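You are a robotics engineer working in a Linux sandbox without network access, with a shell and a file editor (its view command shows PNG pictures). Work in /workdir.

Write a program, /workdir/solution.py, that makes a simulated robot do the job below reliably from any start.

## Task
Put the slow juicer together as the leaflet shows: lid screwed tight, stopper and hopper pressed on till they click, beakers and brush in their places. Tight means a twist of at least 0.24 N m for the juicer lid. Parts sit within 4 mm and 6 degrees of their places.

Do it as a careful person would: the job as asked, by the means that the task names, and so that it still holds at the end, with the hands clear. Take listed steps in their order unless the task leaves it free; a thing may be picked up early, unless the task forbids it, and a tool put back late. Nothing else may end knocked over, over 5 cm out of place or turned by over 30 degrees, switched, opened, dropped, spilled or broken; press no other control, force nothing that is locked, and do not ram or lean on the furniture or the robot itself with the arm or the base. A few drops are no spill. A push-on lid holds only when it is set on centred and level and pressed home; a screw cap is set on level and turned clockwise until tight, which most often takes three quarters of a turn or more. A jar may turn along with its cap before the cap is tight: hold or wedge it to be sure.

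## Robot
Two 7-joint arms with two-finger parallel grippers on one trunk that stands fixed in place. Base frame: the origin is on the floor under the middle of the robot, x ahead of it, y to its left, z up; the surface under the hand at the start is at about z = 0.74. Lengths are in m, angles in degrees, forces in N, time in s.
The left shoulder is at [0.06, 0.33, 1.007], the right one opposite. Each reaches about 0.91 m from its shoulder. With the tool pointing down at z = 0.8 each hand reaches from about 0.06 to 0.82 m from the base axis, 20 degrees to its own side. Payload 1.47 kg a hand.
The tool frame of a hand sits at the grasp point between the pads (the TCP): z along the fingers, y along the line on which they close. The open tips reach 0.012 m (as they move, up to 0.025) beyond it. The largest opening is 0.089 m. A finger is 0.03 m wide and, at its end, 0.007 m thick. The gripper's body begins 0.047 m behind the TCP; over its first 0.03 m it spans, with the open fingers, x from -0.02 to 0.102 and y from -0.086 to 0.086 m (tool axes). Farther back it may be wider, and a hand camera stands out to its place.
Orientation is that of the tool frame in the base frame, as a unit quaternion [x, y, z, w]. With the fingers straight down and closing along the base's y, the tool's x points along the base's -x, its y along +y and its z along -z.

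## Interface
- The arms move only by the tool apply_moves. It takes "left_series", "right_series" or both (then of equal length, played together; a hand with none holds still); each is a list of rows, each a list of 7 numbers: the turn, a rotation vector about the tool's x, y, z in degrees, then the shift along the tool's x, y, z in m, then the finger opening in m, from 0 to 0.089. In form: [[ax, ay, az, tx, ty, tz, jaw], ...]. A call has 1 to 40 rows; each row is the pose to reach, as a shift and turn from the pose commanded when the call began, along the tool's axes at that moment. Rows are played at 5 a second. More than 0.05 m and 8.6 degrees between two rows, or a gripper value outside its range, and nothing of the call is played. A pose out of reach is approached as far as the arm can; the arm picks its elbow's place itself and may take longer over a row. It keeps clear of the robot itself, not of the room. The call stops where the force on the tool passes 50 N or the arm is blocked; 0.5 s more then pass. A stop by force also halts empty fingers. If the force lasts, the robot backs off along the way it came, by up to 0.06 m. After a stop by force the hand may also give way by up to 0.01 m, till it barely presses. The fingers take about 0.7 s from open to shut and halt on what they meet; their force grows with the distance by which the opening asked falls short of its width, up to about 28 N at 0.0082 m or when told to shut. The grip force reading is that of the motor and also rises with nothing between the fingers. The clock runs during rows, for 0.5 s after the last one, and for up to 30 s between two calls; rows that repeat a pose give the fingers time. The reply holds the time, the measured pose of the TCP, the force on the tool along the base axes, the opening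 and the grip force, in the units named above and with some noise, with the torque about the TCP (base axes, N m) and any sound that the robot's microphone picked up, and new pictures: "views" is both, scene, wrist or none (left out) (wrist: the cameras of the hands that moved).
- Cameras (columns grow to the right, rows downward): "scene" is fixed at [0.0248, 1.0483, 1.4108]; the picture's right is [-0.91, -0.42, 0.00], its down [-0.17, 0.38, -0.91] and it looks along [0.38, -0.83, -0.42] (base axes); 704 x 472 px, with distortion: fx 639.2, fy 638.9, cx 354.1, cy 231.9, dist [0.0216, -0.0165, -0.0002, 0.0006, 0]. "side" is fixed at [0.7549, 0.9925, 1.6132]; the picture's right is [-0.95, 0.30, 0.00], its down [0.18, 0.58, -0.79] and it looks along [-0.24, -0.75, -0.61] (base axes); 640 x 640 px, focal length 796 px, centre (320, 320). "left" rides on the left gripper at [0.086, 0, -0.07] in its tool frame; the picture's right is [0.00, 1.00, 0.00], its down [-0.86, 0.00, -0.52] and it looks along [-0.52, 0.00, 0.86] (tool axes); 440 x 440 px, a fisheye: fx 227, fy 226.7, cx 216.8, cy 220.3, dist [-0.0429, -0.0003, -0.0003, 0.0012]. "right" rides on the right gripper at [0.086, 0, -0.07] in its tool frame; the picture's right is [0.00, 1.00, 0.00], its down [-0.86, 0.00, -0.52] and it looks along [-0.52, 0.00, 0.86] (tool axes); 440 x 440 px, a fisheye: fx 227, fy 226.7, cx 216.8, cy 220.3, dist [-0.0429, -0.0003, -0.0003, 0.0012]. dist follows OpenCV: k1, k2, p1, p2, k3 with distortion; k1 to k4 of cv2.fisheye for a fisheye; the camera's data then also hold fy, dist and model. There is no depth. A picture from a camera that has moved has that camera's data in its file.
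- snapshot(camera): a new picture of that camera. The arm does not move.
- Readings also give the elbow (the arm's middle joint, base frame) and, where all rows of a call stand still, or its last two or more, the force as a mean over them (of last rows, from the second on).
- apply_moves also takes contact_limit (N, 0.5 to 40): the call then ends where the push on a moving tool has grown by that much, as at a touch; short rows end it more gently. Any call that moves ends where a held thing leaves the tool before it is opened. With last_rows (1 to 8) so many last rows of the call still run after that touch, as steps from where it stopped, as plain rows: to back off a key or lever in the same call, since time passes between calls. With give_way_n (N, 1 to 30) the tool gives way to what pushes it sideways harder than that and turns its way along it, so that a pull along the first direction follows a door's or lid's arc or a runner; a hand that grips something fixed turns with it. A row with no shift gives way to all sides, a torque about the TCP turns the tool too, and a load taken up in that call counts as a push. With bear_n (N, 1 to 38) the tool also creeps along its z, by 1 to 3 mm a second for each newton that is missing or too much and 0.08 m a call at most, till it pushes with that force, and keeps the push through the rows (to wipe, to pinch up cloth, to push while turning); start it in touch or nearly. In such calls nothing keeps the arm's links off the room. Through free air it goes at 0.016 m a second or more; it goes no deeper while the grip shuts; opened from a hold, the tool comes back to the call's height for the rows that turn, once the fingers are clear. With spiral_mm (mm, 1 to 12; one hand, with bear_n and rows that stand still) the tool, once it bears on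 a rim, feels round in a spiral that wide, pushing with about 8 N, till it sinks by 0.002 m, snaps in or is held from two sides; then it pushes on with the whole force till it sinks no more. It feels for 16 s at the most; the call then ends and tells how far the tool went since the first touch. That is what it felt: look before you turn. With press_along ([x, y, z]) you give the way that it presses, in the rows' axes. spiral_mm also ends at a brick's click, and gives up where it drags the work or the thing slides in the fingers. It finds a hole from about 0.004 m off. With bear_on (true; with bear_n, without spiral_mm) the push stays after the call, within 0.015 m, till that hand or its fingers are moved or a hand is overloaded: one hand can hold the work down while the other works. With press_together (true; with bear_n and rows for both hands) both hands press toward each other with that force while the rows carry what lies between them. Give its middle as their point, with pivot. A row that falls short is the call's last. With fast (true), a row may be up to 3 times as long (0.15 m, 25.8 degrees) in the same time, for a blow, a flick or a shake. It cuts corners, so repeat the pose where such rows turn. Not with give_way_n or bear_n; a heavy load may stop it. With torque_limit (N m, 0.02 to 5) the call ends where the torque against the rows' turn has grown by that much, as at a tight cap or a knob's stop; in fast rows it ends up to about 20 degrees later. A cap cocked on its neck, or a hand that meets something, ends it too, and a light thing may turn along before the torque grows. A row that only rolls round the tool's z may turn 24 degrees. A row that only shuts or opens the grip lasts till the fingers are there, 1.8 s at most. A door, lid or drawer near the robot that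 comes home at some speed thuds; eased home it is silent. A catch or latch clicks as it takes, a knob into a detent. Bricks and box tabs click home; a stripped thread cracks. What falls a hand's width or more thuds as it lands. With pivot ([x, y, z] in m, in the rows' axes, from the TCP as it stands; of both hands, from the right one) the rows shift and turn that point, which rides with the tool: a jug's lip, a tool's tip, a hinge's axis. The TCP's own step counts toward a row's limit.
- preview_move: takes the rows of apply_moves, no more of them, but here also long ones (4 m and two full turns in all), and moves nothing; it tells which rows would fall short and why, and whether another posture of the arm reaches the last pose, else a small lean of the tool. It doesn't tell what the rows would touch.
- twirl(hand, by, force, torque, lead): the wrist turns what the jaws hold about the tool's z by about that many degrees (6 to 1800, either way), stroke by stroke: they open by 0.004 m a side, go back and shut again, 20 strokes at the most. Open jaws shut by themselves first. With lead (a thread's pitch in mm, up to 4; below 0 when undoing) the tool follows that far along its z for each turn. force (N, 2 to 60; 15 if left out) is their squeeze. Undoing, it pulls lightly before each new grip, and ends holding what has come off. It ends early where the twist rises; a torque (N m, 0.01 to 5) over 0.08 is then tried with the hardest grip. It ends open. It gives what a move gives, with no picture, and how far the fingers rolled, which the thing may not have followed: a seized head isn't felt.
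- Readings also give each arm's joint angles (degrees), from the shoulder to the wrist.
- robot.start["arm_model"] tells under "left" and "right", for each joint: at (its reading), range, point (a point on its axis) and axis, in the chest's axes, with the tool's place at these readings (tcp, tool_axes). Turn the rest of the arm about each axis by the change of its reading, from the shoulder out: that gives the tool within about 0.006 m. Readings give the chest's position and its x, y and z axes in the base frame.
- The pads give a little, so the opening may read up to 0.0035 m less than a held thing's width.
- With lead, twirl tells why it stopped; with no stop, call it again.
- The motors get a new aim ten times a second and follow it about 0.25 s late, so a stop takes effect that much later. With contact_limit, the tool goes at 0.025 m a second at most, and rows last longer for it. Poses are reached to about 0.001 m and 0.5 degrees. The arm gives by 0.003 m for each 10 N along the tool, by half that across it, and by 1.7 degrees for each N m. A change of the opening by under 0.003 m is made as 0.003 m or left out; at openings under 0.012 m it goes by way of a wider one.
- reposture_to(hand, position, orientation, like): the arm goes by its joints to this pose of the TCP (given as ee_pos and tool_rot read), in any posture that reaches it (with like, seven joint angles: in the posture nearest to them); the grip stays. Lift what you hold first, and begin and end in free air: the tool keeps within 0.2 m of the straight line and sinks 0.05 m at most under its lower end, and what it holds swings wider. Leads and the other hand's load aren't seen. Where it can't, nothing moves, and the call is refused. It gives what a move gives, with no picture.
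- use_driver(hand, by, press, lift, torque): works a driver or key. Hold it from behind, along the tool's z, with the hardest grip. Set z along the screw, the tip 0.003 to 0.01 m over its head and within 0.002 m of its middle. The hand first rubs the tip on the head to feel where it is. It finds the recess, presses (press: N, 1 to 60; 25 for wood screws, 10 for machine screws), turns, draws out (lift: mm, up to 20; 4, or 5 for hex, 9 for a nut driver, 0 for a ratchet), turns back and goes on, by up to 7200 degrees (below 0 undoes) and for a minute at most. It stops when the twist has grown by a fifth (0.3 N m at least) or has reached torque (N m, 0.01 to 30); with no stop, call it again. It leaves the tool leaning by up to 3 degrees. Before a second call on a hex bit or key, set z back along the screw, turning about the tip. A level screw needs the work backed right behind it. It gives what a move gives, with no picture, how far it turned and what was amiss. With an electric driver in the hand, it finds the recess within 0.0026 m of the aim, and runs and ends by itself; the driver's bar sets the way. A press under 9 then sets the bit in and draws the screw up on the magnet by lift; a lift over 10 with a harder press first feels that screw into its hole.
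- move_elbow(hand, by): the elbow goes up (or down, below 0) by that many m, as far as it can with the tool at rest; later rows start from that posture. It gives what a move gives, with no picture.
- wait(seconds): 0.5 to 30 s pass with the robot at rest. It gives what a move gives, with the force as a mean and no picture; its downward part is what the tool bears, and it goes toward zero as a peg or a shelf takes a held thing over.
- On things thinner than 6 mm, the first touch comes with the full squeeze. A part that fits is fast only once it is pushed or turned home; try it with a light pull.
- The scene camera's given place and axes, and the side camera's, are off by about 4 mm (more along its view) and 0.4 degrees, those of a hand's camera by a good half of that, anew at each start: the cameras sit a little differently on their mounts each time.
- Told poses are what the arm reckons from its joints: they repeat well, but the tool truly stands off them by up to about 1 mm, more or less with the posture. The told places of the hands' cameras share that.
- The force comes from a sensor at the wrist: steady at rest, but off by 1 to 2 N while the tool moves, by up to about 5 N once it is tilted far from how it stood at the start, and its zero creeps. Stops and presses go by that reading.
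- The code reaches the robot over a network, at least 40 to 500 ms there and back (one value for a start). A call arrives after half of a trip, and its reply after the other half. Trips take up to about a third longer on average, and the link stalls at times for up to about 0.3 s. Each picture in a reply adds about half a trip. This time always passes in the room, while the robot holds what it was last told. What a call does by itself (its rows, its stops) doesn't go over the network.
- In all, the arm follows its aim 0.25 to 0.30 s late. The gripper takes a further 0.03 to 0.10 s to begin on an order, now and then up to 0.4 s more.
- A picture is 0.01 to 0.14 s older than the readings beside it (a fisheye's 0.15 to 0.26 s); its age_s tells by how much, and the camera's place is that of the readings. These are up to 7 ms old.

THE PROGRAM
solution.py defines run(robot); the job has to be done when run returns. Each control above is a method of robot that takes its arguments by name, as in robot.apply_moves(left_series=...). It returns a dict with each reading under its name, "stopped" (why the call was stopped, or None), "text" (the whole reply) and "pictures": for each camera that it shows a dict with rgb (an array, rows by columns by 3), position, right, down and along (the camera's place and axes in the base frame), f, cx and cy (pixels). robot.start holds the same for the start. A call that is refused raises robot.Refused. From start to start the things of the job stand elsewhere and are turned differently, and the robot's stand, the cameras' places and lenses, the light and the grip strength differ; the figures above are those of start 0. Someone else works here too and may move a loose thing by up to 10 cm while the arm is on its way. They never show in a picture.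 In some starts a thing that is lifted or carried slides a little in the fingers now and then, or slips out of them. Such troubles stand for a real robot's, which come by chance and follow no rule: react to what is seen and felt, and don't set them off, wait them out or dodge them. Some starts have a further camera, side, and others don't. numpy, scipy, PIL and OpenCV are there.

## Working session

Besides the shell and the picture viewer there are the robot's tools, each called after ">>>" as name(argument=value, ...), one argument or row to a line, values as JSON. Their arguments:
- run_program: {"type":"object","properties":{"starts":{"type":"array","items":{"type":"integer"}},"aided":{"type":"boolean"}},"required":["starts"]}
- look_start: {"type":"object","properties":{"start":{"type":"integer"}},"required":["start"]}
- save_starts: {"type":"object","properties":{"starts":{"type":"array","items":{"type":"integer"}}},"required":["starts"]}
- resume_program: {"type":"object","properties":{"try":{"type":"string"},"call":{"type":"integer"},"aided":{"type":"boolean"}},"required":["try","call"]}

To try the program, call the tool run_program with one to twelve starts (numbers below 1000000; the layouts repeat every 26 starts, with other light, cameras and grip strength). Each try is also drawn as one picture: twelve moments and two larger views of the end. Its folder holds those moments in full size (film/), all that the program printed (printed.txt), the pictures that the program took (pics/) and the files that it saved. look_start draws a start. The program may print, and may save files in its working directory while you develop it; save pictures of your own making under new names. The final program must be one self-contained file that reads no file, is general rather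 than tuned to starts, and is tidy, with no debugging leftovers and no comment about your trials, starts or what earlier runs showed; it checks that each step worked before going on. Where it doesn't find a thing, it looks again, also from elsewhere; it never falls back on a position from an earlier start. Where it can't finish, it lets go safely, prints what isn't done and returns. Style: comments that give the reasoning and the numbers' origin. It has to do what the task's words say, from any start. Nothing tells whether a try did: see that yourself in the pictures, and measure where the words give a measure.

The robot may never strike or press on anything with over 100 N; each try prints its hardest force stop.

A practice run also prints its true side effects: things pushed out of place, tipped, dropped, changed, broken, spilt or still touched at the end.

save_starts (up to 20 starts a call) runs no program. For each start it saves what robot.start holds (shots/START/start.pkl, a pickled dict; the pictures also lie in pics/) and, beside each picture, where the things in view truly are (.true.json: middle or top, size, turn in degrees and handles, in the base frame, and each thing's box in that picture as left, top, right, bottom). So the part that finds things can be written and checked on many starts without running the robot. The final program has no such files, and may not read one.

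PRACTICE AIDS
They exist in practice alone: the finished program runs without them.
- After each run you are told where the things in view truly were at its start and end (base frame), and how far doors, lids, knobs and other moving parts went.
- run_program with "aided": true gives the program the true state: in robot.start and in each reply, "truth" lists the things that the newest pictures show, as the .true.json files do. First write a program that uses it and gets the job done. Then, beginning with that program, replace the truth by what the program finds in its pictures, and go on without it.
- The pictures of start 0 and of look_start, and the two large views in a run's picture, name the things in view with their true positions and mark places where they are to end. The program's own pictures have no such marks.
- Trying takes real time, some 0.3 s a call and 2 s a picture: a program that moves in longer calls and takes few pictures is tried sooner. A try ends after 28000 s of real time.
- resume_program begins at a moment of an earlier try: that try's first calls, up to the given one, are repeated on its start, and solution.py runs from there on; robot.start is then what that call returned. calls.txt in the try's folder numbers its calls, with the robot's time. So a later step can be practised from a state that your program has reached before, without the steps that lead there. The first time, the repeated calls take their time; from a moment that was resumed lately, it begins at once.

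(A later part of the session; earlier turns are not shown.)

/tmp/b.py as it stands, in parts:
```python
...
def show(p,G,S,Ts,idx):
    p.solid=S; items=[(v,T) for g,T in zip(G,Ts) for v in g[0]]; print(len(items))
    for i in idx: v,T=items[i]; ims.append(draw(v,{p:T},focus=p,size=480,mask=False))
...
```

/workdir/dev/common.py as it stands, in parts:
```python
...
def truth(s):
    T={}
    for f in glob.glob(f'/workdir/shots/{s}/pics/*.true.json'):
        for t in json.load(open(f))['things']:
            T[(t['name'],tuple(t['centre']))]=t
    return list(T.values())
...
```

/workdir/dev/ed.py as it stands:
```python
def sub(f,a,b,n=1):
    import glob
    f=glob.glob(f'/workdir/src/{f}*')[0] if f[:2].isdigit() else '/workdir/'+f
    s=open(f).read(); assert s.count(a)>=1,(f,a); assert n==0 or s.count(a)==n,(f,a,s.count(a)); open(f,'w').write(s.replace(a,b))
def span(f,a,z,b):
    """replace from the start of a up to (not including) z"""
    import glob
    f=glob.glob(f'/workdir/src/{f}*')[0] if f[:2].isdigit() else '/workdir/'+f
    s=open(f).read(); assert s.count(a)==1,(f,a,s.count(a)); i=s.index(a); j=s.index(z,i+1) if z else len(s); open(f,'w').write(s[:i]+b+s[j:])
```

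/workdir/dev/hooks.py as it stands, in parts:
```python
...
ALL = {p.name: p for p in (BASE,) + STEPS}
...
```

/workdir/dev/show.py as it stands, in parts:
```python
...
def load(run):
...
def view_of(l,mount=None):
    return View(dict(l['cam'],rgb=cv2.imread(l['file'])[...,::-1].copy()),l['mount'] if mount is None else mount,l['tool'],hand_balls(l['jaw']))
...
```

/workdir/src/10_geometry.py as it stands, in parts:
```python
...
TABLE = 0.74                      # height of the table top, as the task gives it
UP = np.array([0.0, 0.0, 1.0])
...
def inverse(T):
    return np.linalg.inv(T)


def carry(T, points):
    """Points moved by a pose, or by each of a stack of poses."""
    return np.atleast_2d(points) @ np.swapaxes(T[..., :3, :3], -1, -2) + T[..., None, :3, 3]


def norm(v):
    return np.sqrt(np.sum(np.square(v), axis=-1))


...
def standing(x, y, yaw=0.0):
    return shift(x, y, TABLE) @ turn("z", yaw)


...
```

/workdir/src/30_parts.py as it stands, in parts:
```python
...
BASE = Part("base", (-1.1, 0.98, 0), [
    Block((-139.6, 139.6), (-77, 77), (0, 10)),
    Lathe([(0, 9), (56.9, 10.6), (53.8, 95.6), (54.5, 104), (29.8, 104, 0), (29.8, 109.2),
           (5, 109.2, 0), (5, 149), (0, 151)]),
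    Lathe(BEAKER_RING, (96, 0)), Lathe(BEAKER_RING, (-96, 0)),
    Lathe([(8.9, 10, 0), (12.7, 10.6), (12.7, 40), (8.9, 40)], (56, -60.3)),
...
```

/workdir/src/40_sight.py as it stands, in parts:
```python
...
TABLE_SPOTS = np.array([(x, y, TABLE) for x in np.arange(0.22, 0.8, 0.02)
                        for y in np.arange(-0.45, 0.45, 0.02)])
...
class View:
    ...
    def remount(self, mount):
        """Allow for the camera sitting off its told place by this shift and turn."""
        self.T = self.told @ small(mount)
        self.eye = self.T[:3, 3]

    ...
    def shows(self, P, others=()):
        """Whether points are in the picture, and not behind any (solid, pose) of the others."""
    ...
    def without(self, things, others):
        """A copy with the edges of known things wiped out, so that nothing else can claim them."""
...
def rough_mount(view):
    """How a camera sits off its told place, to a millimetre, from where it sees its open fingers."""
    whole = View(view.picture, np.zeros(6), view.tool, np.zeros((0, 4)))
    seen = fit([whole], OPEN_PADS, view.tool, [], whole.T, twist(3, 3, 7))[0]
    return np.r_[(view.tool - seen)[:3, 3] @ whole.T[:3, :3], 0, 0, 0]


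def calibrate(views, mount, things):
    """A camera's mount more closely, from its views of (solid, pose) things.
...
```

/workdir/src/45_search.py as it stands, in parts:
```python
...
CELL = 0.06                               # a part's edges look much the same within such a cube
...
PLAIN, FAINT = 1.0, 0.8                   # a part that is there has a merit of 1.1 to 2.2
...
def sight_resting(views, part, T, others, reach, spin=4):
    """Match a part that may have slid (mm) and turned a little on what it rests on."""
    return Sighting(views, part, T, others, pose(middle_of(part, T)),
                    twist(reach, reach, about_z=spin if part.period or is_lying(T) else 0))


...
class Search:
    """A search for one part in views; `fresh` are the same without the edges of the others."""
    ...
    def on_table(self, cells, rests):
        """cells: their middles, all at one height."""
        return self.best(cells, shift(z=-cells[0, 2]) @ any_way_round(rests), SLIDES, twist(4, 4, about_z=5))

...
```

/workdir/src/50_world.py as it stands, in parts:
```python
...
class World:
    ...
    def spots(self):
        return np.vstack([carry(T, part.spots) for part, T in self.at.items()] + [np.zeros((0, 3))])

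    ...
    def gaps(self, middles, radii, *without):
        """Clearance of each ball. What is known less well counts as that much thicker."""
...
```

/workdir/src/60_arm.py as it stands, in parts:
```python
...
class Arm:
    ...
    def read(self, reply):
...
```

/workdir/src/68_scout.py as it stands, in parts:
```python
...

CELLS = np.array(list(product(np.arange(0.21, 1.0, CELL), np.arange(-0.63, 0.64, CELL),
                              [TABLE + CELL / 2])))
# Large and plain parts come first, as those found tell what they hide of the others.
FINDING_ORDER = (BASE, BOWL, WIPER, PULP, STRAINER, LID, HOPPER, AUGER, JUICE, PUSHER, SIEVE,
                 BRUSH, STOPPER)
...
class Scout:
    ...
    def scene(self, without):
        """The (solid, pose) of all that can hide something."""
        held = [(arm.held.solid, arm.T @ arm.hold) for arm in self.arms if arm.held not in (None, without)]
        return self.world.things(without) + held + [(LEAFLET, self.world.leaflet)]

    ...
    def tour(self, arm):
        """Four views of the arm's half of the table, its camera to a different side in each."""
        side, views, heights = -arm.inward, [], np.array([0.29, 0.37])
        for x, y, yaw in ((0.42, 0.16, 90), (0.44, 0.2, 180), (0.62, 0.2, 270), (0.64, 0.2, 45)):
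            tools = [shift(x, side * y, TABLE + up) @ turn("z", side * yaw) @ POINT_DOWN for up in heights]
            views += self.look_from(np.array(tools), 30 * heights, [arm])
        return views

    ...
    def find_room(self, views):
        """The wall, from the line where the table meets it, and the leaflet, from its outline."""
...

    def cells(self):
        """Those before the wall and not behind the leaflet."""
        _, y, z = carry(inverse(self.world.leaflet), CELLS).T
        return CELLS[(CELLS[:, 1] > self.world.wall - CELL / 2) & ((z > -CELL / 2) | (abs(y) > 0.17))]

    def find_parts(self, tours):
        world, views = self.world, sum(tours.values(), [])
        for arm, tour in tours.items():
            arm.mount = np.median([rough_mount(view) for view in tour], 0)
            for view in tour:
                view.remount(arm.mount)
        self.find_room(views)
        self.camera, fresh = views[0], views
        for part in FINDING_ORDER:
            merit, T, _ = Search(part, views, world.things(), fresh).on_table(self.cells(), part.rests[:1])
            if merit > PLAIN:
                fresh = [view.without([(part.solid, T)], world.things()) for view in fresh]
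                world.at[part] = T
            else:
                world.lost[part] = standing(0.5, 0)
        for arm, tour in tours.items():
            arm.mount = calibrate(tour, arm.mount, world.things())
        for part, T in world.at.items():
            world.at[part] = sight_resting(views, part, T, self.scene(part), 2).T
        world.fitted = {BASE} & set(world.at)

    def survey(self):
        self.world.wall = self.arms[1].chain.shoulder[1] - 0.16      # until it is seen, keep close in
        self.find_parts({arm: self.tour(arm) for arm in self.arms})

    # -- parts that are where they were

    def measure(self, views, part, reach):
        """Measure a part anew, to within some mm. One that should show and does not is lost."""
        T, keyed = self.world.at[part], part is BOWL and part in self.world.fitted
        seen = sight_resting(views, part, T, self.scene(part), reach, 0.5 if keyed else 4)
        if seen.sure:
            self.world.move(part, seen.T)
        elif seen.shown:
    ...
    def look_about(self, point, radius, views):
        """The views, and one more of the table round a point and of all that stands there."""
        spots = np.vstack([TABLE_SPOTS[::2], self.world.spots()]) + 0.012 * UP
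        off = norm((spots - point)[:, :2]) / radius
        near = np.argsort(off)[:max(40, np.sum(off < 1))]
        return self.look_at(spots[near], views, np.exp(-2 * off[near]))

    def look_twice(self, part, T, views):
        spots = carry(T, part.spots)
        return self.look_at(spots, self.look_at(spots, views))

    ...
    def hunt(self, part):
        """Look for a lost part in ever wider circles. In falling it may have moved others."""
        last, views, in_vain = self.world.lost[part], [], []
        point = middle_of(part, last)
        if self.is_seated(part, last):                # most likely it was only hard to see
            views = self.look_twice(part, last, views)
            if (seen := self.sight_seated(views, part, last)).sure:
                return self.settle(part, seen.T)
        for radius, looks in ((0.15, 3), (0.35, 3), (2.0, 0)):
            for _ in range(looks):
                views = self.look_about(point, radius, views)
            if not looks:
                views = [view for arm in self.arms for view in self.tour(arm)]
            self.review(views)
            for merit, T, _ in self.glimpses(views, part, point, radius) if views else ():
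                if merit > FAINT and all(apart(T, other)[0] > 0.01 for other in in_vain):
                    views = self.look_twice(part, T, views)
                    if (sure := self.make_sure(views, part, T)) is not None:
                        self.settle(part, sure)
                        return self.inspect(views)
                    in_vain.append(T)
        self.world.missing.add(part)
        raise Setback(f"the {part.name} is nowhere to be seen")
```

View /workdir/runs/026_start22/film.png

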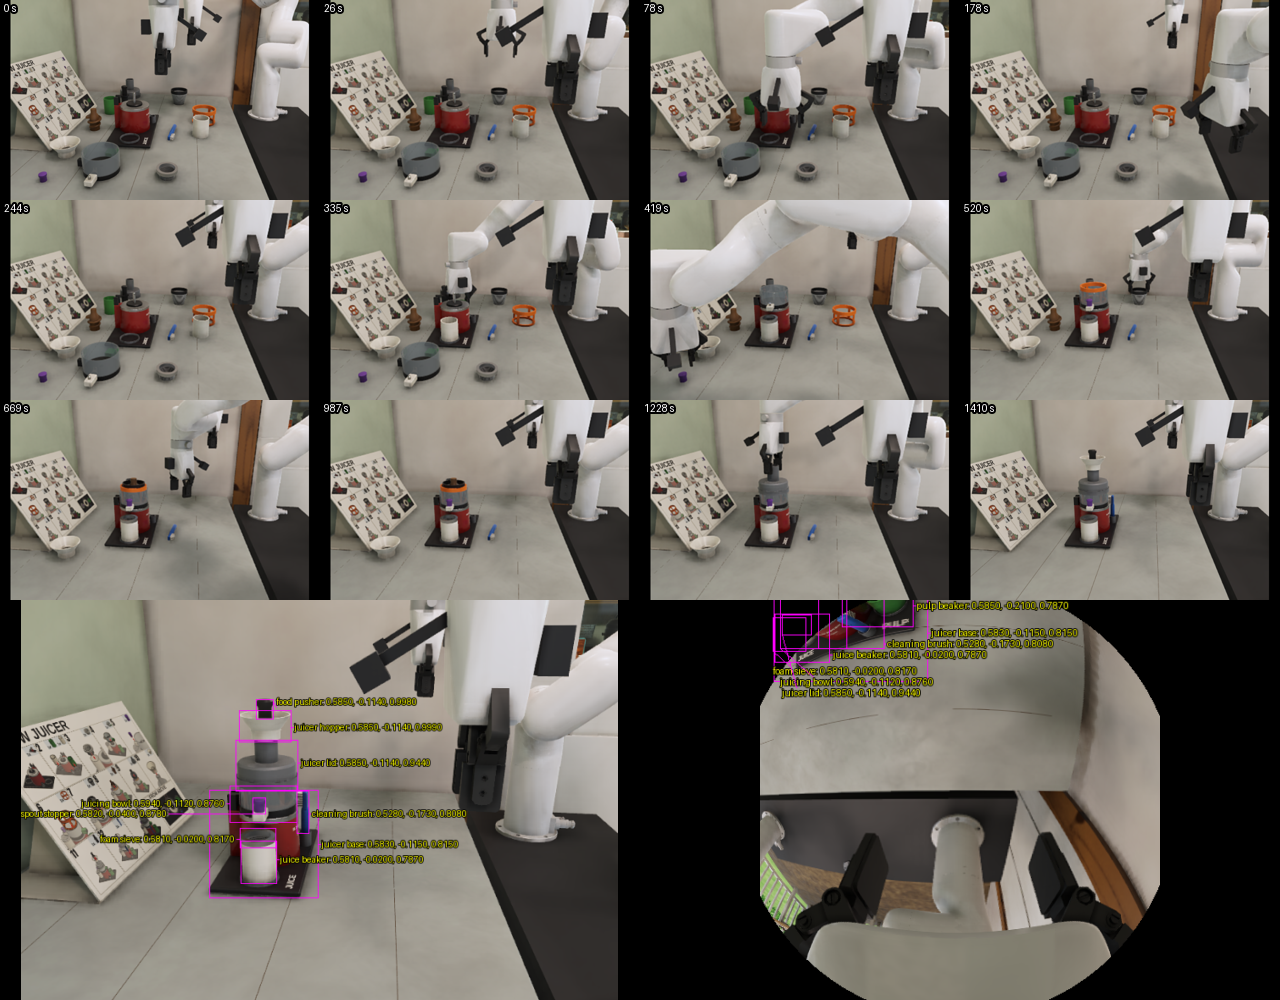

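```bash
cd /workdir && export OMP_NUM_THREADS=1 && grep -nE 'ROOM|lid' runs/026_start22/printed.txt | cut -c1-200 | head -30; cat dev/sv.py; cat dev/show.py; grep -n "TABLE_SPOTS" src/*.py | head
```

```text
19:ROOM wall=-0.580 leaflet=[ 819.9 -134.3] 0.2
86:  search <genexpr> juicer lid s=0.38 n=337 c=[175.7 180.8 803.3] yaw=175.8 tilt=43.6 | err=[-525.3  707.8   16.3] tyaw=72.0 ttilt=0 own=0.38 shade=0.68 merit=1.11
87:  search <genexpr> juicer lid s=0.41 n=318 c=[170.9 177.5 799.8] yaw=164.5 tilt=43.5 | err=[-530.1  704.5   12.8] tyaw=72.0 ttilt=0 own=0.41 shade=0.68 merit=1.17
93:CLOSELY juicer lid from c=[170.9 177.5 799.8] yaw=164.5 tilt=43.5 | err=[-530.1  704.5   12.8] tyaw=72.0 ttilt=0 merits=[0.0, 0.0, 0.0, 0.0] 17s
94:VAIN juicer lid c=[170.9 177.5 799.8] yaw=164.5 tilt=43.5 | err=[-530.1  704.5   12.8] tyaw=72.0 ttilt=0
122:  search <genexpr> juicer lid s=0.47 n=316 c=[708.3 458.2 775.7] yaw=179.6 tilt=120.0 | err=[  7.3 985.2 -11.3] tyaw=72.0 ttilt=0 own=0.51 shade=0.38 merit=1.18
128:CLOSELY juicer lid from c=[708.3 458.2 775.7] yaw=179.6 tilt=120.0 | err=[  7.3 985.2 -11.3] tyaw=72.0 ttilt=0 merits=[0.0, 0.0, 0.0, 0.0] 12s
129:VAIN juicer lid c=[708.3 458.2 775.7] yaw=179.6 tilt=120.0 | err=[  7.3 985.2 -11.3] tyaw=72.0 ttilt=0
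130:Setback: the juicer lid is nowhere to be seen
355:  in_place juicer lid False off=[ -86.8  112.7 -159.3] tilt=0.0 yaw=88.4
368:  search <genexpr> juicer lid s=0.70 n=119 c=[586.8 -69.6 933.8] yaw=2.1 tilt=148.5 | err=[-114.2  457.4  146.8] tyaw=72.0 ttilt=0 own=0.78 shade=0.32 merit=1.65
374:CLOSELY juicer lid from c=[586.8 -69.6 933.8] yaw=2.1 tilt=148.5 | err=[-114.2  457.4  146.8] tyaw=72.0 ttilt=0 merits=[0.0, 0.0, 0.0, 0.0] 9s
375:VAIN juicer lid c=[586.8 -69.6 933.8] yaw=2.1 tilt=148.5 | err=[-114.2  457.4  146.8] tyaw=72.0 ttilt=0
387:  search <genexpr> juicer lid s=0.42 n=526 c=[183.9 170.7 798.8] yaw=161.9 tilt=32.0 | err=[-517.1  697.7   11.8] tyaw=72.0 ttilt=0 own=0.41 shade=0.76 merit=1.21
388:  search <genexpr> juicer lid s=0.46 n=416 c=[ 175.5 -103.   798.8] yaw=-178.6 tilt=42.1 | err=[-525.5  424.    11.8] tyaw=72.0 ttilt=0 own=0.34 shade=0.65 merit=1.13
394:CLOSELY juicer lid from c=[183.9 170.7 798.8] yaw=161.9 tilt=32.0 | err=[-517.1  697.7   11.8] tyaw=72.0 ttilt=0 merits=[0.0, 0.0, 0.0, 0.0] 20s
395:VAIN juicer lid c=[183.9 170.7 798.8] yaw=161.9 tilt=32.0 | err=[-517.1  697.7   11.8] tyaw=72.0 ttilt=0
416:Setback: the juicer lid is nowhere to be seen
417:  in_place juicer lid False off=[ -86.8  112.7 -159.3] tilt=0.0 yaw=88.4
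461:Setback: the juicer lid is nowhere to be seen
462:  in_place juicer lid False off=[ -86.8  112.7 -159.3] tilt=0.0 yaw=88.4
502:  search <genexpr> juicer lid s=0.58 n=325 c=[ 700.3 -525.7  787.5] yaw=-0.6 tilt=0.0 | err=[-0.7  1.3  0.5] tyaw=72.0 ttilt=0 own=0.54 shade=0.79 merit=1.51
508:  search <genexpr> juicer lid s=0.61 n=793 c=[ 702.  -526.4  787.5] yaw=1.2 tilt=0.0 | err=[1.  0.6 0.5] tyaw=72.0 ttilt=0 own=0.59 shade=0.77 merit=1.58
509:  search <genexpr> juicer lid s=0.60 n=791 c=[ 701.9 -526.4  787.6] yaw=4.5 tilt=0.0 | err=[0.9 0.6 0.6] tyaw=72.0 ttilt=0 own=0.59 shade=0.76 merit=1.57
510:  search near juicer lid s=0.61 n=794 c=[ 702.  -526.4  787.6] yaw=-3.5 tilt=0.3 | err=[1.  0.6 0.6] tyaw=72.0 ttilt=0 own=0.59 shade=0.77 merit=1.58
511:  search <genexpr> juicer lid s=0.61 n=794 c=[ 702.  -526.4  787.6] yaw=-2.5 tilt=0.2 | err=[1.  0.6 0.6] tyaw=72.0 ttilt=0 own=0.59 shade=0.77 merit=1.58
512:  search <genexpr> juicer lid s=0.61 n=796 c=[ 702.  -526.4  787.6] yaw=139.6 tilt=0.3 | err=[1.  0.6 0.6] tyaw=72.0 ttilt=0 own=0.59 shade=0.72 merit=1.56
513:  search <genexpr> juicer lid s=0.60 n=793 c=[ 702.  -526.4  787.6] yaw=-74.2 tilt=0.3 | err=[1.  0.6 0.6] tyaw=72.0 ttilt=0 own=0.59 shade=0.73 merit=1.55
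514:CLOSELY juicer lid from c=[ 700.3 -525.7  787.5] yaw=-0.6 tilt=0.0 | err=[-0.7  1.3  0.5] tyaw=72.0 ttilt=0 merits=[1.58, 1.57, 1.58, 1.58] 6s
515:  search near juicer lid s=0.65 n=467 c=[ 702.1 -526.3  787.8] yaw=-2.6 tilt=0.3 | err=[1.1 0.7 0.8] tyaw=72.0 ttilt=0 own=0.65 shade=0.74 merit=1.67
# sv.py RUN.START ... : the survey, offline
exec(open('/workdir/dev/show.py').read())
class A: held=None
def survey(run):
    L=load(run)[:8]; tr=[t for l in L for t in l['truth']]; w=World(); arms={s:A() for s in ('left','right')}; sc=Scout(w,list(arms.values()),None); t0=time.time(); EX.clear()
    sc.find_parts({a:[view_of(l,np.zeros(6)) for l in L if l['side']==s] for s,a in arms.items()}); out=[]
    for p in FINDING_ORDER:
        t=true_of(p,tr); err=lambda T:norm(centre_of(p,T)-t['centre'])*1e3
        good=max([m for q,m,s in EX if q is p and err(s.T)<8],default=0); bad=max([m for q,m,s in EX if q is p and err(s.T)>=8],default=0)
        out.append(f"{p.name.split()[0 if 'beaker' in p.name else -1][:4]} {good:.2f}"+(f"({bad:.2f})" if bad else '')+(f" e{err(w.at[p]):.1f}"+(f" y{wrap(yaw_of(w.at[p])-t['yaw'],p.period):.0f}" if p.period and p is not BRUSH else '')+(f" TILT{tilt_of(w.at[p]):.0f}" if abs(tilt_of(w.at[p])-t['tilt'])>1.5 else '') if p in w.at else ' MISSED'))
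    print(run,'; '.join(out),*[a.mount[:3]*1e3 for a in arms.values()],f'{time.time()-t0:.0f}s',flush=True)
EX=[]; wrap_method(Search,'examine',lambda j,r,dt,*a:EX.append((j.part,r.merit,r)))
for run in sys.argv[1:]: survey(run)
# show.py run i j k ... : wrist pictures (index into the run's log) with the believed edges drawn
import sys,glob; sys.path.insert(0,'/workdir/dev')
from common import truth,start,sheet,loadpics
for f in sorted(glob.glob('/workdir/src/*.py'))+['/workdir/dev/hooks.py']: exec(compile(open(f).read(),f,'exec'))
import json
def load(run):
    run,_,st=str(run).partition('.')
    d=glob.glob(f'/workdir/runs/{int(run):03d}_start{st or "*"}')[0]; L=pickle.load(open(d+'/log.pkl','rb'))
    fs=[f for f in sorted(glob.glob(d+'/pics/*.png')) if f.endswith(('left.png','right.png'))]
    pos=[np.array(json.load(open(f[:-4]+'.json'))['position']) for f in fs]; i=0
    for l in L:
        while i<len(fs) and norm(pos[i]-l['cam']['position'])>2e-4: i+=1
        l['file']=fs[i] if i<len(fs) else None; i+=1
    return L
def view_of(l,mount=None):
    return View(dict(l['cam'],rgb=cv2.imread(l['file'])[...,::-1].copy()),l['mount'] if mount is None else mount,l['tool'],hand_balls(l['jaw']))
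def scene_of(l):
    at={ALL[n]:T for n,T in l['at'].items()}
    if l['held']: at[ALL[l['held']]]=l['tool']@l['hold']
    return at
def draw(v,at,parts=None,k=1.5,focus=None,size=None,mask=True):
    size=size or int(440*k); c=np.array([220,220.])
    if focus is not None:
        a=v.project(carry(at[focus],focus.solid.points)); c=(a.min(0)+a.max(0))/2; k=size/((a.max(0)-a.min(0)).max()+24)
    M=np.array([[-k,0,size/2+k*c[0]],[0,-k,size/2+k*c[1]]])
    im=cv2.warpAffine(v.picture['rgb'][...,::-1],M,(size,size),flags=cv2.INTER_CUBIC); im=(255*(im/255.)**0.75).astype(np.uint8)
    if mask: cv2.drawContours(im,cv2.findContours(np.uint8(cv2.warpAffine(v.usable,M,(size,size))>.5),cv2.RETR_LIST,cv2.CHAIN_APPROX_NONE)[0],-1,(255,0,255))
    for p in (at if parts is None else parts):
        P,D=v.edges(p.solid,at[p],[(o.solid,T) for o,T in at.items() if o is not p])
        if len(P):
            for q in v.project(carry(at[p],P))@M[:,:2].T+M[:,2]: cv2.circle(im,(int(round(q[0]*8)),int(round(q[1]*8))),6,(0,255,255),-1,cv2.LINE_AA,3)
    return im
if __name__=='__main__' and sys.argv[0].endswith('show.py'):
    L=load(sys.argv[1]); ims=[]
    for i in map(int,sys.argv[2:]):
        l=L[i]; im=draw(view_of(l),scene_of(l),k=1.4); cv2.putText(im,f"{i%len(L)} #{l['n']}",(4,16),0,0.6,(0,255,0)); ims.append(im)
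    sheet(ims,min(3,len(ims)))
src/40_sight.py:8:TABLE_SPOTS = np.array([(x, y, TABLE) for x in np.arange(0.22, 0.8, 0.02)
src/40_sight.py:42:        table = self.project(TABLE_SPOTS[self.shows(TABLE_SPOTS)])
src/50_world.py:94:        room = KDTree(taken).query(TABLE_SPOTS[:, :2])[0].clip(None, part.solid.size + 0.07)
src/50_world.py:95:        spots = [TABLE_SPOTS[np.argmax(room - 2 * norm(TABLE_SPOTS[:, :2] - (0.43, y)) ** 2)]
src/68_scout.py:210:        spots = np.vstack([TABLE_SPOTS[::2], self.world.spots()]) + 0.012 * UP
```

```bash
cd /workdir && cat src/40_sight.py
```

```text
# ---------------------------------------------------------------------------
# Sight: the edges that a solid should show are laid over a hand camera's
# picture, and its pose is changed until they match the picture's own edges.
# ---------------------------------------------------------------------------

TABLE_SPOTS = np.array([(x, y, TABLE) for x in np.arange(0.22, 0.8, 0.02)
                        for y in np.arange(-0.45, 0.45, 0.02)])


def sample(image, pixels, method=cv2.INTER_LINEAR):
    """The image at an n x m array of pixels; 0 outside of it."""
    return cv2.remap(image, pixels.astype(np.float32), None, method)


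def likeness(tint, colour):
    """How much each tint is like a colour. Shade and gloss halve or double brightness and hue."""
    hue = colour[1:]
    strength = np.clip(tint[..., 1:] @ hue / (hue @ hue + 1e-6), 0.5, 2)
    off_hue = norm(tint[..., 1:] - strength[..., None] * hue) / (0.05 + 0.1 * norm(hue))
    return np.float32(np.exp(-(off_hue ** 2 + ((tint[..., 0] - colour[0]) / 0.45) ** 2) / 2))


class View:
    """One picture of a hand's fisheye camera, less what the balls over that hand cover."""

    def __init__(self, picture, mount, tool, balls):
        self.picture, self.tool = picture, tool
        axes = np.column_stack([picture[key] for key in ("right", "down", "along")])
        self.told = pose(picture["position"], Rotation.from_matrix(axes).as_matrix())
        self.remount(mount)
        self.image = cv2.GaussianBlur(np.float32(picture["rgb"]), (0, 0), 0.7)
        self.usable = self.beside_hand(balls)
        # Edge direction as a doubled angle, so that light-dark and dark-light count alike.
        # Its length levels off at 1 from about 3 grey values a pixel, which is above the grain.
        gx, gy = (cv2.Scharr(self.image, -1, k, 1 - k) / 32 for k in (1, 0))
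        xx, yy, xy = (np.mean(product, 2) for product in (gx * gx, gy * gy, gx * gy))
        self.flow = np.dstack([xx - yy, 2 * xy]) * (self.usable / (xx + yy + 5))[..., None]
        self.rough_flow = cv2.GaussianBlur(self.flow, (0, 0), 2.0)
        # Colours are taken against the grey table's, which cancels the light and the cast.
        table = self.project(TABLE_SPOTS[self.shows(TABLE_SPOTS)])
        grey = np.median(sample(self.image, table[None]) if len(table) else self.image, (0, 1))
        r, g, b = np.moveaxis(np.log((self.image + 8) / (grey + 8)), 2, 0)
        self.tint = np.dstack([(r + g + b) / 3, r - g, b - g])

    def remount(self, mount):
        """Allow for the camera sitting off its told place by this shift and turn."""
        self.T = self.told @ small(mount)
        self.eye = self.T[:3, 3]

    def from_tool(self, tool):
        """The same camera with the hand elsewhere, to tell what it would show from there."""
        view = copy(self)
        view.T = tool @ inverse(self.tool) @ self.T
        view.eye = view.T[:3, 3]
        return view

    def project(self, P):
        lens, Q = self.picture, (P - self.eye) @ self.T[:3, :3]
        out = np.hypot(Q[..., 0], Q[..., 1]) + 1e-9
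        angle = np.arctan2(out, Q[..., 2])
        scale = angle * np.polyval([*lens["dist"][::-1], 1], angle ** 2) / out
        return Q[..., :2] * scale[..., None] * (lens["f"], lens["fy"]) + (lens["cx"], lens["cy"])

    def beside_hand(self, balls):
        """1 where the picture shows the room: in the lens's circle, and off the own hand."""
        lens, mask = self.picture, np.zeros(self.image.shape[:2], np.uint8)
        cv2.circle(mask, (int(lens["cx"]), int(lens["cy"])), int(1.04 * lens["f"]), 1, -1)
        mask[:2] = mask[-2:] = mask[:, :2] = mask[:, -2:] = 0
        middles = carry(self.tool, balls[:, :3])
        for middle, (u, v), (_, _, z, radius) in zip(middles, self.project(middles), balls):
            if z > CAMERA_AT[2]:
                size = lens["f"] * (radius + 2 * MM) / norm(middle - self.eye)
                cv2.circle(mask, (round(u), round(v)), round(size), 0, -1)
        return np.float32(cv2.morphologyEx(mask, cv2.MORPH_OPEN, np.ones((11, 11), np.uint8)))

    def shows(self, P, others=()):
        """Whether points are in the picture, and not behind any (solid, pose) of the others."""
        u, v = np.clip(self.project(P) + 0.5, 0, len(self.usable) - 1).astype(int).T
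        shown = self.usable[v, u] > 0
        for solid, T in others:
            back = inverse(T)
            shown[shown] = ~solid.hides(carry(back, P[shown]), carry(back, self.eye)[0])
        return shown

    def edges(self, solid, T, others=()):
        """The solid's edges that this picture should show, some four pixels apart."""
        eye = carry(inverse(T), self.eye)[0]
        P, D = solid.edges(eye, np.clip(norm(eye - solid.middle) / 60, 2 * MM, 5 * MM))
        shown = self.shows(carry(T, P), others)
        return P[shown], D[shown]

    def lay(self, P, D, T):
        """Pixels and directions in the picture of edges at a pose, or at a stack of poses."""
        pixels = self.project(carry(T, P))
        return pixels, unit(self.project(carry(T, P + D * MM)) - pixels)

    def agreement(self, pixels, way, rough):
        flow, u, v = sample(self.rough_flow if rough else self.flow, pixels), way[..., 0], way[..., 1]
        return np.sum(flow[..., 0] * (v * v - u * u) - flow[..., 1] * (2 * u * v), -1)

    def support(self, P, D, poses, rough=False):
        """For each pose, how many of the edge points lie on an edge that runs their way."""
        return self.agreement(*self.lay(P, D, poses), rough)

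    def shifted(self, P, shifts):
        """Pixels of points after each of many short shifts, taken as linear for speed."""
        rates = (self.project(P + MM * np.eye(3)[:, None]) - self.project(P)) / MM
        return np.float32(self.project(P)) + np.tensordot(np.float32(shifts), np.float32(rates), 1)

    def without(self, things, others):
        """A copy with the edges of known things wiped out, so that nothing else can claim them."""
        view, keep = copy(self), np.ones_like(self.usable)
        for solid, T in things:
            pixels, way = self.lay(*self.edges(solid, T, others), T)
            cv2.polylines(keep, np.int32(np.stack([pixels - 2 * way, pixels + 2 * way], 1) + 0.5), False, 0, 4)
        view.flow = self.flow * keep[..., None]
        view.rough_flow = cv2.GaussianBlur(view.flow, (0, 0), 2.0)
        return view

    def shade(self, part, T, others):
        """The likeness to a part's colour at each spot of it that should show."""
        P = carry(T, part.spots)
        return likeness(sample(self.tint, self.project(P)[None])[0], part.colour)[self.shows(P, others)]

    def match(self, P, D, T, window):
        """The picture's edge within a window (pixels) of each point: place, normal, weight."""
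        pixels, way = self.lay(P, D, T)
        normal, offsets = way[:, ::-1] * [1, -1], np.arange(-window - 1, window + 1.1, 0.5)
        line = pixels[:, None] + offsets[:, None] * normal[:, None]
        colours = sum(sample(self.image, line + k * way[:, None], cv2.INTER_CUBIC)
                      for k in (-1.2, 0, 1.2)) / 3
        slope = norm(colours[:, 2:] - colours[:, :-2]) / np.sqrt(3)
        offsets, inner = offsets[2:-2], slope[:, 1:-1]
        peak = (inner >= slope[:, 2:]) & (inner > slope[:, :-2])
        best = np.argmax(peak * np.sqrt(inner) * np.exp(-(offsets / window) ** 2), 1)
        each = np.arange(len(P))
        before, at, after = (slope[each, best + k] for k in range(3))
        found = peak[each, best]
        offset = offsets[best] + found * (before - after) / np.minimum(before - 2 * at + after, -1e-6) / 4
        return pixels + offset[:, None] * normal, normal, found * np.clip((at - 1) / 5, 0, 1)


def least_squares(misses, weights, x, spread):
    """The x that makes misses(x) (pixels) small, with outliers played down.

    Each x is expected within its spread of 0. Neighbouring edge points err alike, so a
    point counts as if it were good to one pixel only.
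    """
    free = np.flatnonzero(spread)
    x = np.array(x, float)
    for _ in range(3):
        miss = misses(x)
        J = np.column_stack([(misses(x + 1e-5 * (np.arange(len(x)) == k)) - miss) / 1e-5
                             for k in free])
        w = weights / (1 + (miss / 0.7) ** 2)
        x[free] -= np.linalg.solve(J.T @ (J * w[:, None]) + np.diag(spread[free] ** -2.0),
                                   J.T @ (w * miss) + x[free] / spread[free] ** 2)
    return x


def twist(x=0.0, y=0.0, z=0.0, about_x=0.0, about_y=0.0, about_z=0.0):
    """Shifts (mm) and turns (degrees) as small() takes them; of lists, every combination."""
    grid = np.stack(np.meshgrid(x, y, z, about_x, about_y, about_z), -1).reshape(-1, 6)
    return np.squeeze(grid * np.repeat([MM, np.pi / 180], 3))


def steps(reach, step):
    return np.arange(-reach, reach + step / 2, step)


def scatter(seen, frame, local, spread):
    """The offset that the pictures bear out best, from ever closer scatters round the best so far."""
    random, count = np.random.default_rng(0), sum(len(P) for _, P, _ in seen)
    skip, best = count // 200 + 1, np.zeros((1, 6))
    for width in (1.3, 0.6, 0.3, 0.15):
        draws = 40 * np.count_nonzero(spread) ** 2
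        tries = np.vstack([np.zeros(6), best,
                           random.choice(best, draws) + width * spread * random.normal(size=(draws, 6))])
        poses = frame @ small(tries) @ local
        merit = sum(view.support(P[::skip], D[::skip], poses, width > 0.5) for view, P, D in seen)
        # The fewer points there are, the less they can speak for an unlikely offset.
        doubt = norm(tries / (spread + 1e-9)) ** 2 / min(count, 300)
        best = tries[np.argsort(doubt - merit * skip / count)[:12]]
    return best[0]


def fit(views, solid, T, others, frame, spread):
    """Match a solid that is thought to be at T; it may be off by the spread along frame's axes.

    Gives its pose, the share of its edge points that the pictures bear out, and their number.
    """
    seen = [(view, *view.edges(solid, T, others)) for view in views]
    seen = [entry for entry in seen if len(entry[1]) > 5]
    count = sum(len(P) for _, P, _ in seen)
    if not count:
        return T, 0.0, 0
    local = inverse(frame) @ T
    x = scatter(seen, frame, local, spread)
    for window in (3, 2, 1.5):
        found = [view.match(P, D, frame @ small(x) @ local, window) for view, P, D in seen]

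        def misses(x):
            moved = frame @ small(x) @ local
            return np.concatenate([np.sum((view.project(carry(moved, P)) - pixels) * normal, 1)
                                   for (view, P, _), (pixels, normal, _) in zip(seen, found)])

        x = least_squares(misses, np.concatenate([f[2] for f in found]), x, spread)
    T = frame @ small(x) @ local
    return T, sum(view.support(P, D, T[None])[0] for view, P, D in seen) / count, count


def rough_mount(view):
    """How a camera sits off its told place, to a millimetre, from where it sees its open fingers."""
    whole = View(view.picture, np.zeros(6), view.tool, np.zeros((0, 4)))
    seen = fit([whole], OPEN_PADS, view.tool, [], whole.T, twist(3, 3, 7))[0]
    return np.r_[(view.tool - seen)[:3, 3] @ whole.T[:3, :3], 0, 0, 0]


def calibrate(views, mount, things):
    """A camera's mount more closely, from its views of (solid, pose) things.

    Only the true mount lets each thing stand at one spot in the views from all sides.
    """
    spread = np.concatenate([twist(3, 3, 3, 0.3, 0.3, 0.3)] + [twist(5, 5, about_z=3)] * len(things))
    x = np.r_[mount, np.zeros(6 * len(things))]
    seen = [(view, k, *view.edges(*thing, things[:k] + things[k + 1:]))
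            for view in views for k, thing in enumerate(things)]
    seen = [entry for entry in seen if len(entry[2]) > 10]

    def arrange(x):
        for view in views:
            view.remount(x[:6])
        return np.array([T for _, T in things]) @ small(x[6:].reshape(-1, 6))

    for window in (3, 2, 1.5, 1.5):
        poses = arrange(x)
        found = [view.match(P, D, poses[k], window) for view, k, P, D in seen]

        def misses(x):
            moved = arrange(x)
            return np.concatenate([np.sum((view.project(carry(moved[k], P)) - pixels) * normal, 1)
                                   for (view, k, P, _), (pixels, normal, _) in zip(seen, found)])

        x = least_squares(misses, np.concatenate([f[2] for f in found]), x, spread)
    arrange(x)
    return x[:6]
```

```bash
cd /workdir && export OMP_NUM_THREADS=1 && python dev/show.py 26.22 4 5 6 7 && python - <<'E'
import sys; sys.path.insert(0,'dev')
from common import truth
import numpy as np
for s in range(26):
    t=truth(s); t=t.values() if isinstance(t,dict) else t
    P=np.array([x['centre'] for x in t if x['name'] not in ('feeder flower','bee guard') and ('feeder' not in x['name'])])
    print(s,P.min(0)[:2].round(2),P.max(0)[:2].round(2),len(P),end=' | ')
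E
```

```text
0 [ 0.35 -0.46] [0.76 0.27] 13 | 1 [ 0.34 -0.39] [0.85 0.26] 13 | 2 [ 0.37 -0.39] [0.76 0.26] 13 | 3 [ 0.31 -0.38] [0.8  0.26] 13 | 4 [ 0.38 -0.42] [0.77 0.31] 13 | 5 [ 0.33 -0.4 ] [0.83 0.29] 13 | 6 [ 0.37 -0.42] [0.76 0.27] 13 | 7 [ 0.31 -0.38] [0.76 0.27] 13 | 8 [ 0.33 -0.39] [0.85 0.29] 13 | 9 [ 0.32 -0.36] [0.82 0.29] 13 | 10 [ 0.34 -0.41] [0.76 0.32] 13 | 11 [ 0.3  -0.41] [0.73 0.28] 13 | 12 [ 0.39 -0.41] [0.82 0.3 ] 13 | 13 [ 0.3  -0.44] [0.83 0.2 ] 13 | 14 [ 0.33 -0.47] [0.77 0.16] 13 | 15 [ 0.29 -0.46] [0.74 0.19] 13 | 16 [ 0.34 -0.38] [0.76 0.27] 13 | 17 [ 0.38 -0.41] [0.76 0.27] 13 | 18 [ 0.36 -0.38] [0.81 0.27] 13 | 19 [ 0.31 -0.44] [0.76 0.19] 13 | 20 [ 0.34 -0.42] [0.77 0.25] 13 | 21 [ 0.33 -0.4 ] [0.76 0.25] 13 | 22 [ 0.32 -0.53] [0.76 0.22] 13 | 23 [ 0.36 -0.38] [0.77 0.28] 13 | 24 [ 0.41 -0.4 ] [0.8  0.31] 13 | 25 [ 0.33 -0.44] [0.78 0.32] 13 | 
```

View /workdir/v/a.png

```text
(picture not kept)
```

```bash
cd /workdir && export OMP_NUM_THREADS=1 && cat dev/ed.py && python - <<'E'
exec(open('dev/ed.py').read())
sub('68','''CELLS = np.array(list(product(np.arange(0.21, 1.0, CELL), np.arange(-0.63, 0.64, CELL),
                              [TABLE + CELL / 2])))
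''','')
span('68','    def cells(self):','    def find_parts(','''    def cells(self, size=CELL):
        """The middles of cubes that cover the table, before the wall and not behind the leaflet."""
        cells = size / 2 + np.array(list(product(np.arange(0.18, 1.0, size), np.arange(-0.66, 0.62, size), [TABLE])))
        _, y, z = carry(inverse(self.world.leaflet), cells).T
        return cells[(cells[:, 1] > self.world.wall - size / 2) & ((z > -size / 2) | (abs(y) > 0.17))]

    def least_seen(self, views):
        """The middle of the bare patch of table, within reach, that the views show worst."""
        cells, things = self.cells(), self.scene(None)
        cells = cells[(norm(cells[:, :2] - (0.35, -0.1)) < 0.56) & (self.world.gaps(cells, 0) > 0.02)]
        seen = sum(view.shows(cells, things) & (norm(cells - view.eye) < 0.55) for view in views)
        return cells[np.argmax((norm(cells[:, None] - cells) < 0.1) @ (np.ones(len(cells)) * 0.4 ** seen))]

''')
sub('68','''                world.at[part] = T
            else:
                world.lost[part] = standing(0.5, 0)
''','''                world.at[part] = T
''')
sub('68','''        world.fitted = {BASE} & set(world.at)
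''','''        world.fitted = {BASE} & set(world.at)
        world.lost = dict.fromkeys(set(FINDING_ORDER) - set(world.at), standing(*self.least_seen(views)[:2]))
''')
sub('68','''np.vstack([TABLE_SPOTS[::2], self.world.spots()]) + 0.012 * UP''','''np.vstack([self.cells(0.028), self.world.spots() + 0.012 * UP])''')
sub('68','''        for radius, looks in ((0.15, 3), (0.35, 3), (2.0, 0)):
            for _ in range(looks):
                views = self.look_about(point, radius, views)
            if not looks:
                views = [view for arm in self.arms for view in self.tour(arm)]
''','''        for radius in (0.15, 0.35, np.inf):
            if radius == np.inf:
                views = self.look_everywhere()
            else:
                for _ in range(3):
                    views = self.look_about(point, radius, views)
''')
sub('68','''    def look_twice(self''','''    def look_everywhere(self):
        views = [view for arm in self.arms for view in self.tour(arm)]
        for _ in range(5):
            views = self.look_about(self.least_seen(views), 0.2, views)
        return views

    def look_twice(self''')
E
cat > dev/cov.py <<'E'
exec(open('/workdir/dev/show.py').read())
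class A: held=None
for run in sys.argv[1:]:
    L=load(run); l=L[8]; w=World(); w.at={ALL[n]:T for n,T in l['at'].items()}; w.wall,w.leaflet=l['wall'],l['leaflet']; w.fitted={BASE}
    sc=Scout(w,[A()],None); views=[view_of(x) for x in L[:8]]
    print(run,sc.least_seen(views)*1e3)
    c=sc.cells(); seen=sum(v.shows(c,sc.scene(None))&(norm(c-v.eye)<0.55) for v in views)
    for x in sorted(set(c[:,0]))[::-1]:
        print('%.2f'%x,' '.join(str(seen[(abs(c[:,0]-x)<1e-6)&(abs(c[:,1]-y)<1e-6)].sum()) if ((abs(c[:,0]-x)<1e-6)&(abs(c[:,1]-y)<1e-6)).any() else '.' for y in sorted(set(c[:,1]))[::-1]))
E
python dev/cov.py 26.22 26.23; grep -E 'juice beaker' runs/026_start23/printed.txt | head -5 | cut -c1-220; python dev/sv.py 26.23
```

```text
def sub(f,a,b,n=1):
    import glob
    f=glob.glob(f'/workdir/src/{f}*')[0] if f[:2].isdigit() else '/workdir/'+f
    s=open(f).read(); assert s.count(a)>=1,(f,a); assert n==0 or s.count(a)==n,(f,a,s.count(a)); open(f,'w').write(s.replace(a,b))
def span(f,a,z,b):
    """replace from the start of a up to (not including) z"""
    import glob
    f=glob.glob(f'/workdir/src/{f}*')[0] if f[:2].isdigit() else '/workdir/'+f
    s=open(f).read(); assert s.count(a)==1,(f,a,s.count(a)); i=s.index(a); j=s.index(z,i+1) if z else len(s); open(f,'w').write(s[:i]+b+s[j:])
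26.22 [ 270. -450.  770.]
0.99 0 0 0 0 0 1 1 1 2 2 . . . . . . 0 0 0 0 0
0.93 0 0 0 0 2 2 2 1 2 2 . . . . . . 0 2 0 0 0
0.87 0 0 0 1 2 2 2 2 3 3 0 0 0 0 0 0 0 2 1 0 0
0.81 0 0 1 2 2 2 3 3 4 1 4 4 4 4 3 3 2 2 2 1 0
0.75 0 0 1 2 2 3 3 3 4 5 6 6 0 3 3 2 3 2 2 1 0
0.69 0 0 0 2 4 4 4 4 4 6 7 7 5 4 4 4 4 0 2 0 0
0.63 0 1 2 3 3 4 4 2 6 7 8 6 0 1 4 4 4 3 3 2 1
0.57 1 2 2 4 4 4 4 5 0 8 8 6 0 0 4 4 4 4 4 2 2
0.51 1 2 2 4 4 4 4 5 5 7 8 8 6 5 5 4 4 4 4 2 2
0.45 1 1 3 4 4 4 4 5 5 7 6 6 6 5 5 4 4 4 0 0 1
0.39 0 1 3 4 4 4 4 5 5 6 5 5 6 5 5 4 4 4 1 1 1
0.33 0 1 1 3 4 4 4 4 5 5 6 6 2 4 4 2 4 4 3 1 1
0.27 0 0 1 3 4 4 4 3 4 5 5 5 4 4 2 1 4 4 3 1 0
0.21 0 0 0 1 0 3 3 3 3 4 3 4 4 3 3 3 3 0 1 0 0
26.23 [ 270. -390.  770.]
0.99 0 0 0 0 0 1 1 1 1 . . . . . 0 1 1 0 0 0
0.93 0 0 0 0 2 2 2 1 1 . . . . . 0 2 2 2 0 0
0.87 0 0 0 1 2 2 2 2 0 . . 0 0 0 0 2 2 2 1 0
0.81 0 0 1 2 2 2 3 3 4 4 4 4 4 4 3 3 2 2 2 1
0.75 0 0 1 2 2 3 3 3 3 5 6 5 5 4 0 3 3 2 2 1
0.69 0 0 0 2 4 4 4 4 5 6 6 5 5 5 4 3 4 3 2 0
0.63 0 1 2 3 3 4 2 4 6 7 4 0 4 4 1 4 0 0 3 2
0.57 1 2 2 4 4 4 4 4 6 7 5 0 4 4 5 4 4 4 4 2
0.51 1 2 2 4 4 4 4 5 5 7 8 8 7 5 5 4 4 1 3 2
0.45 1 1 3 4 4 4 4 5 5 7 6 5 6 5 5 3 4 4 1 3
0.39 0 1 3 4 4 4 4 5 5 6 5 5 6 5 4 4 4 4 3 3
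0.33 0 1 1 3 4 4 4 4 5 5 6 4 2 5 4 4 4 4 3 1
0.27 0 0 1 3 4 4 4 3 4 5 5 5 5 4 3 4 4 4 3 1
0.21 0 0 0 1 0 3 3 3 3 4 3 3 4 3 3 3 3 0 1 0
  in_place juice beaker False off=[-88.9 -65.4 -12. ] tilt=0.0 yaw=89.9
  search <genexpr> juice beaker s=0.67 n=424 c=[411.5 285.2 775. ] yaw=-4.2 tilt=0.0 | err=[-0.5  0.2  0. ] tyaw=-13.0 ttilt=0 own=0.68 shade=0.72 merit=1.71
  search <genexpr> juice beaker s=0.61 n=340 c=[411.3 285.2 775. ] yaw=-90.0 tilt=180.0 | err=[-0.7  0.2  0. ] tyaw=-13.0 ttilt=0 own=0.62 shade=0.71 merit=1.59
  search <genexpr> juice beaker s=0.77 n=661 c=[411.8 284.8 775. ] yaw=-1.0 tilt=0.0 | err=[-0.2 -0.2  0. ] tyaw=-13.0 ttilt=0 own=0.77 shade=0.71 merit=1.90
  search <genexpr> juice beaker s=0.70 n=514 c=[411.9 284.7 775. ] yaw=0.0 tilt=180.0 | err=[-0.1 -0.3  0. ] tyaw=-13.0 ttilt=0 own=0.70 shade=0.69 merit=1.74
26.23 base 1.64 e1.2 y0; bowl 1.44 e1.7 y-1; fram 1.75 e0.8 y0; pulp 1.92 e1.3; cone 1.80 e1.1; lid 1.49 e1.2; hopp 1.75 e1.4; auge 1.42 e0.7 y-28; juic 0.00 MISSED; push 1.46 e0.3; siev 1.76 e1.2; brus 1.66(0.09) e1.5; stop 1.57 e1.2 [ 2.3  0.7 -3. ] [-0.8  1.6 -2.5] 32s
```

```bash
cd /workdir && export OMP_NUM_THREADS=1 && python - <<'E'
exec(open('dev/ed.py').read())
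span('68','    def find_parts(','    # -- parts that are where they were','''    def fill_in(self, views):
        for _ in range(5):
            views = self.look_about(self.least_seen(views), 0.2, views)
        return views

    def find_parts(self, views):
        """Find what stands on the table and is not known yet. Gives the parts that did not show."""
        world = self.world
        fresh = [view.without(world.things(), world.things()) for view in views]
        for part in FINDING_ORDER:
            if part not in world.at:
                merit, T, _ = Search(part, views, world.things(), fresh).on_table(self.cells(), part.rests[:1])
                if merit > PLAIN:
                    fresh = [view.without([(part.solid, T)], world.things()) for view in fresh]
                    world.at[part] = T
        world.fitted = {BASE} & set(world.at)
        return [part for part in FINDING_ORDER if part not in world.at]

    def survey(self):
        world = self.world
        world.wall = self.arms[1].chain.shoulder[1] - 0.16           # until it is seen, keep close in
        tours = {arm: self.tour(arm) for arm in self.arms}
        for arm, tour in tours.items():
            arm.mount = np.median([rough_mount(view) for view in tour], 0)
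            for view in tour:
                view.remount(arm.mount)
        views = sum(tours.values(), [])
        self.camera = views[0]
        self.find_room(views)
        unseen = self.find_parts(views)
        for arm, tour in tours.items():
            arm.mount = calibrate(tour, arm.mount, world.things())
        for part, T in world.at.items():
            world.at[part] = sight_resting(views, part, T, self.scene(part), 2).T
        if unseen:
            world.lost = dict.fromkeys(self.find_parts(self.fill_in(views)), standing(0.5, 0))

''')
span('68','    def look_everywhere(self):','    def look_twice(self','')
sub('68','views = self.look_everywhere()','views = self.fill_in([view for arm in self.arms for view in self.tour(arm)])')
sub('dev/sv.py',"""    sc.find_parts({a:[view_of(l,np.zeros(6)) for l in L if l['side']==s] for s,a in arms.items()}); out=[]""","""    T={a:[view_of(l,np.zeros(6)) for l in L if l['side']==s] for s,a in arms.items()}; sc.tour=T.get; sc.fill_in=lambda v:(print('second pass'),v)[1]; sc.survey(); out=[]""")
sub('dev/sv.py',"class A: held=None","class A:\n    held=None\n    class chain: shoulder=[0,-0.33,0]")
E
python dev/sv.py 26.23 26.22; sed -n '/def least_seen/,/def fill_in/p' src/68_scout.py; python dev/show.py 26.23 0 1 2
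```

```text
second pass
26.23 base 1.64 e1.2 y0; bowl 1.44 e1.7 y-1; fram 1.75 e0.8 y0; pulp 1.92 e1.3; cone 1.80 e1.1; lid 1.49 e1.2; hopp 1.75 e1.4; auge 1.42 e0.7 y-28; juic 0.00 MISSED; push 1.46 e0.3; siev 1.76 e1.2; brus 1.66(0.09) e1.5; stop 1.57 e1.2 [ 2.3  0.7 -3. ] [-0.8  1.6 -2.5] 38s
second pass
26.22 base 1.65 e0.9 y1; bowl 1.71 e0.8 y-0; fram 1.78 e0.6 y0; pulp 2.00 e0.4; cone 1.69 e1.1; lid 0.00 MISSED; hopp 1.88 e0.5; auge 1.37 e1.3 y-14; juic 1.65 e0.5; push 1.48 e1.2; siev 1.94 e1.5; brus 1.80(1.20) e0.5; stop 1.81 e1.4 [3.3 1.9 3. ] [ 0.5  0.9 -0.8] 36s
    def least_seen(self, views):
        """The middle of the bare patch of table, within reach, that the views show worst."""
        cells, things = self.cells(), self.scene(None)
        cells = cells[(norm(cells[:, :2] - (0.35, -0.1)) < 0.56) & (self.world.gaps(cells, 0) > 0.02)]
        seen = sum(view.shows(cells, things) & (norm(cells - view.eye) < 0.55) for view in views)
        return cells[np.argmax((norm(cells[:, None] - cells) < 0.1) @ (np.ones(len(cells)) * 0.4 ** seen))]

    def fill_in(self, views):
```

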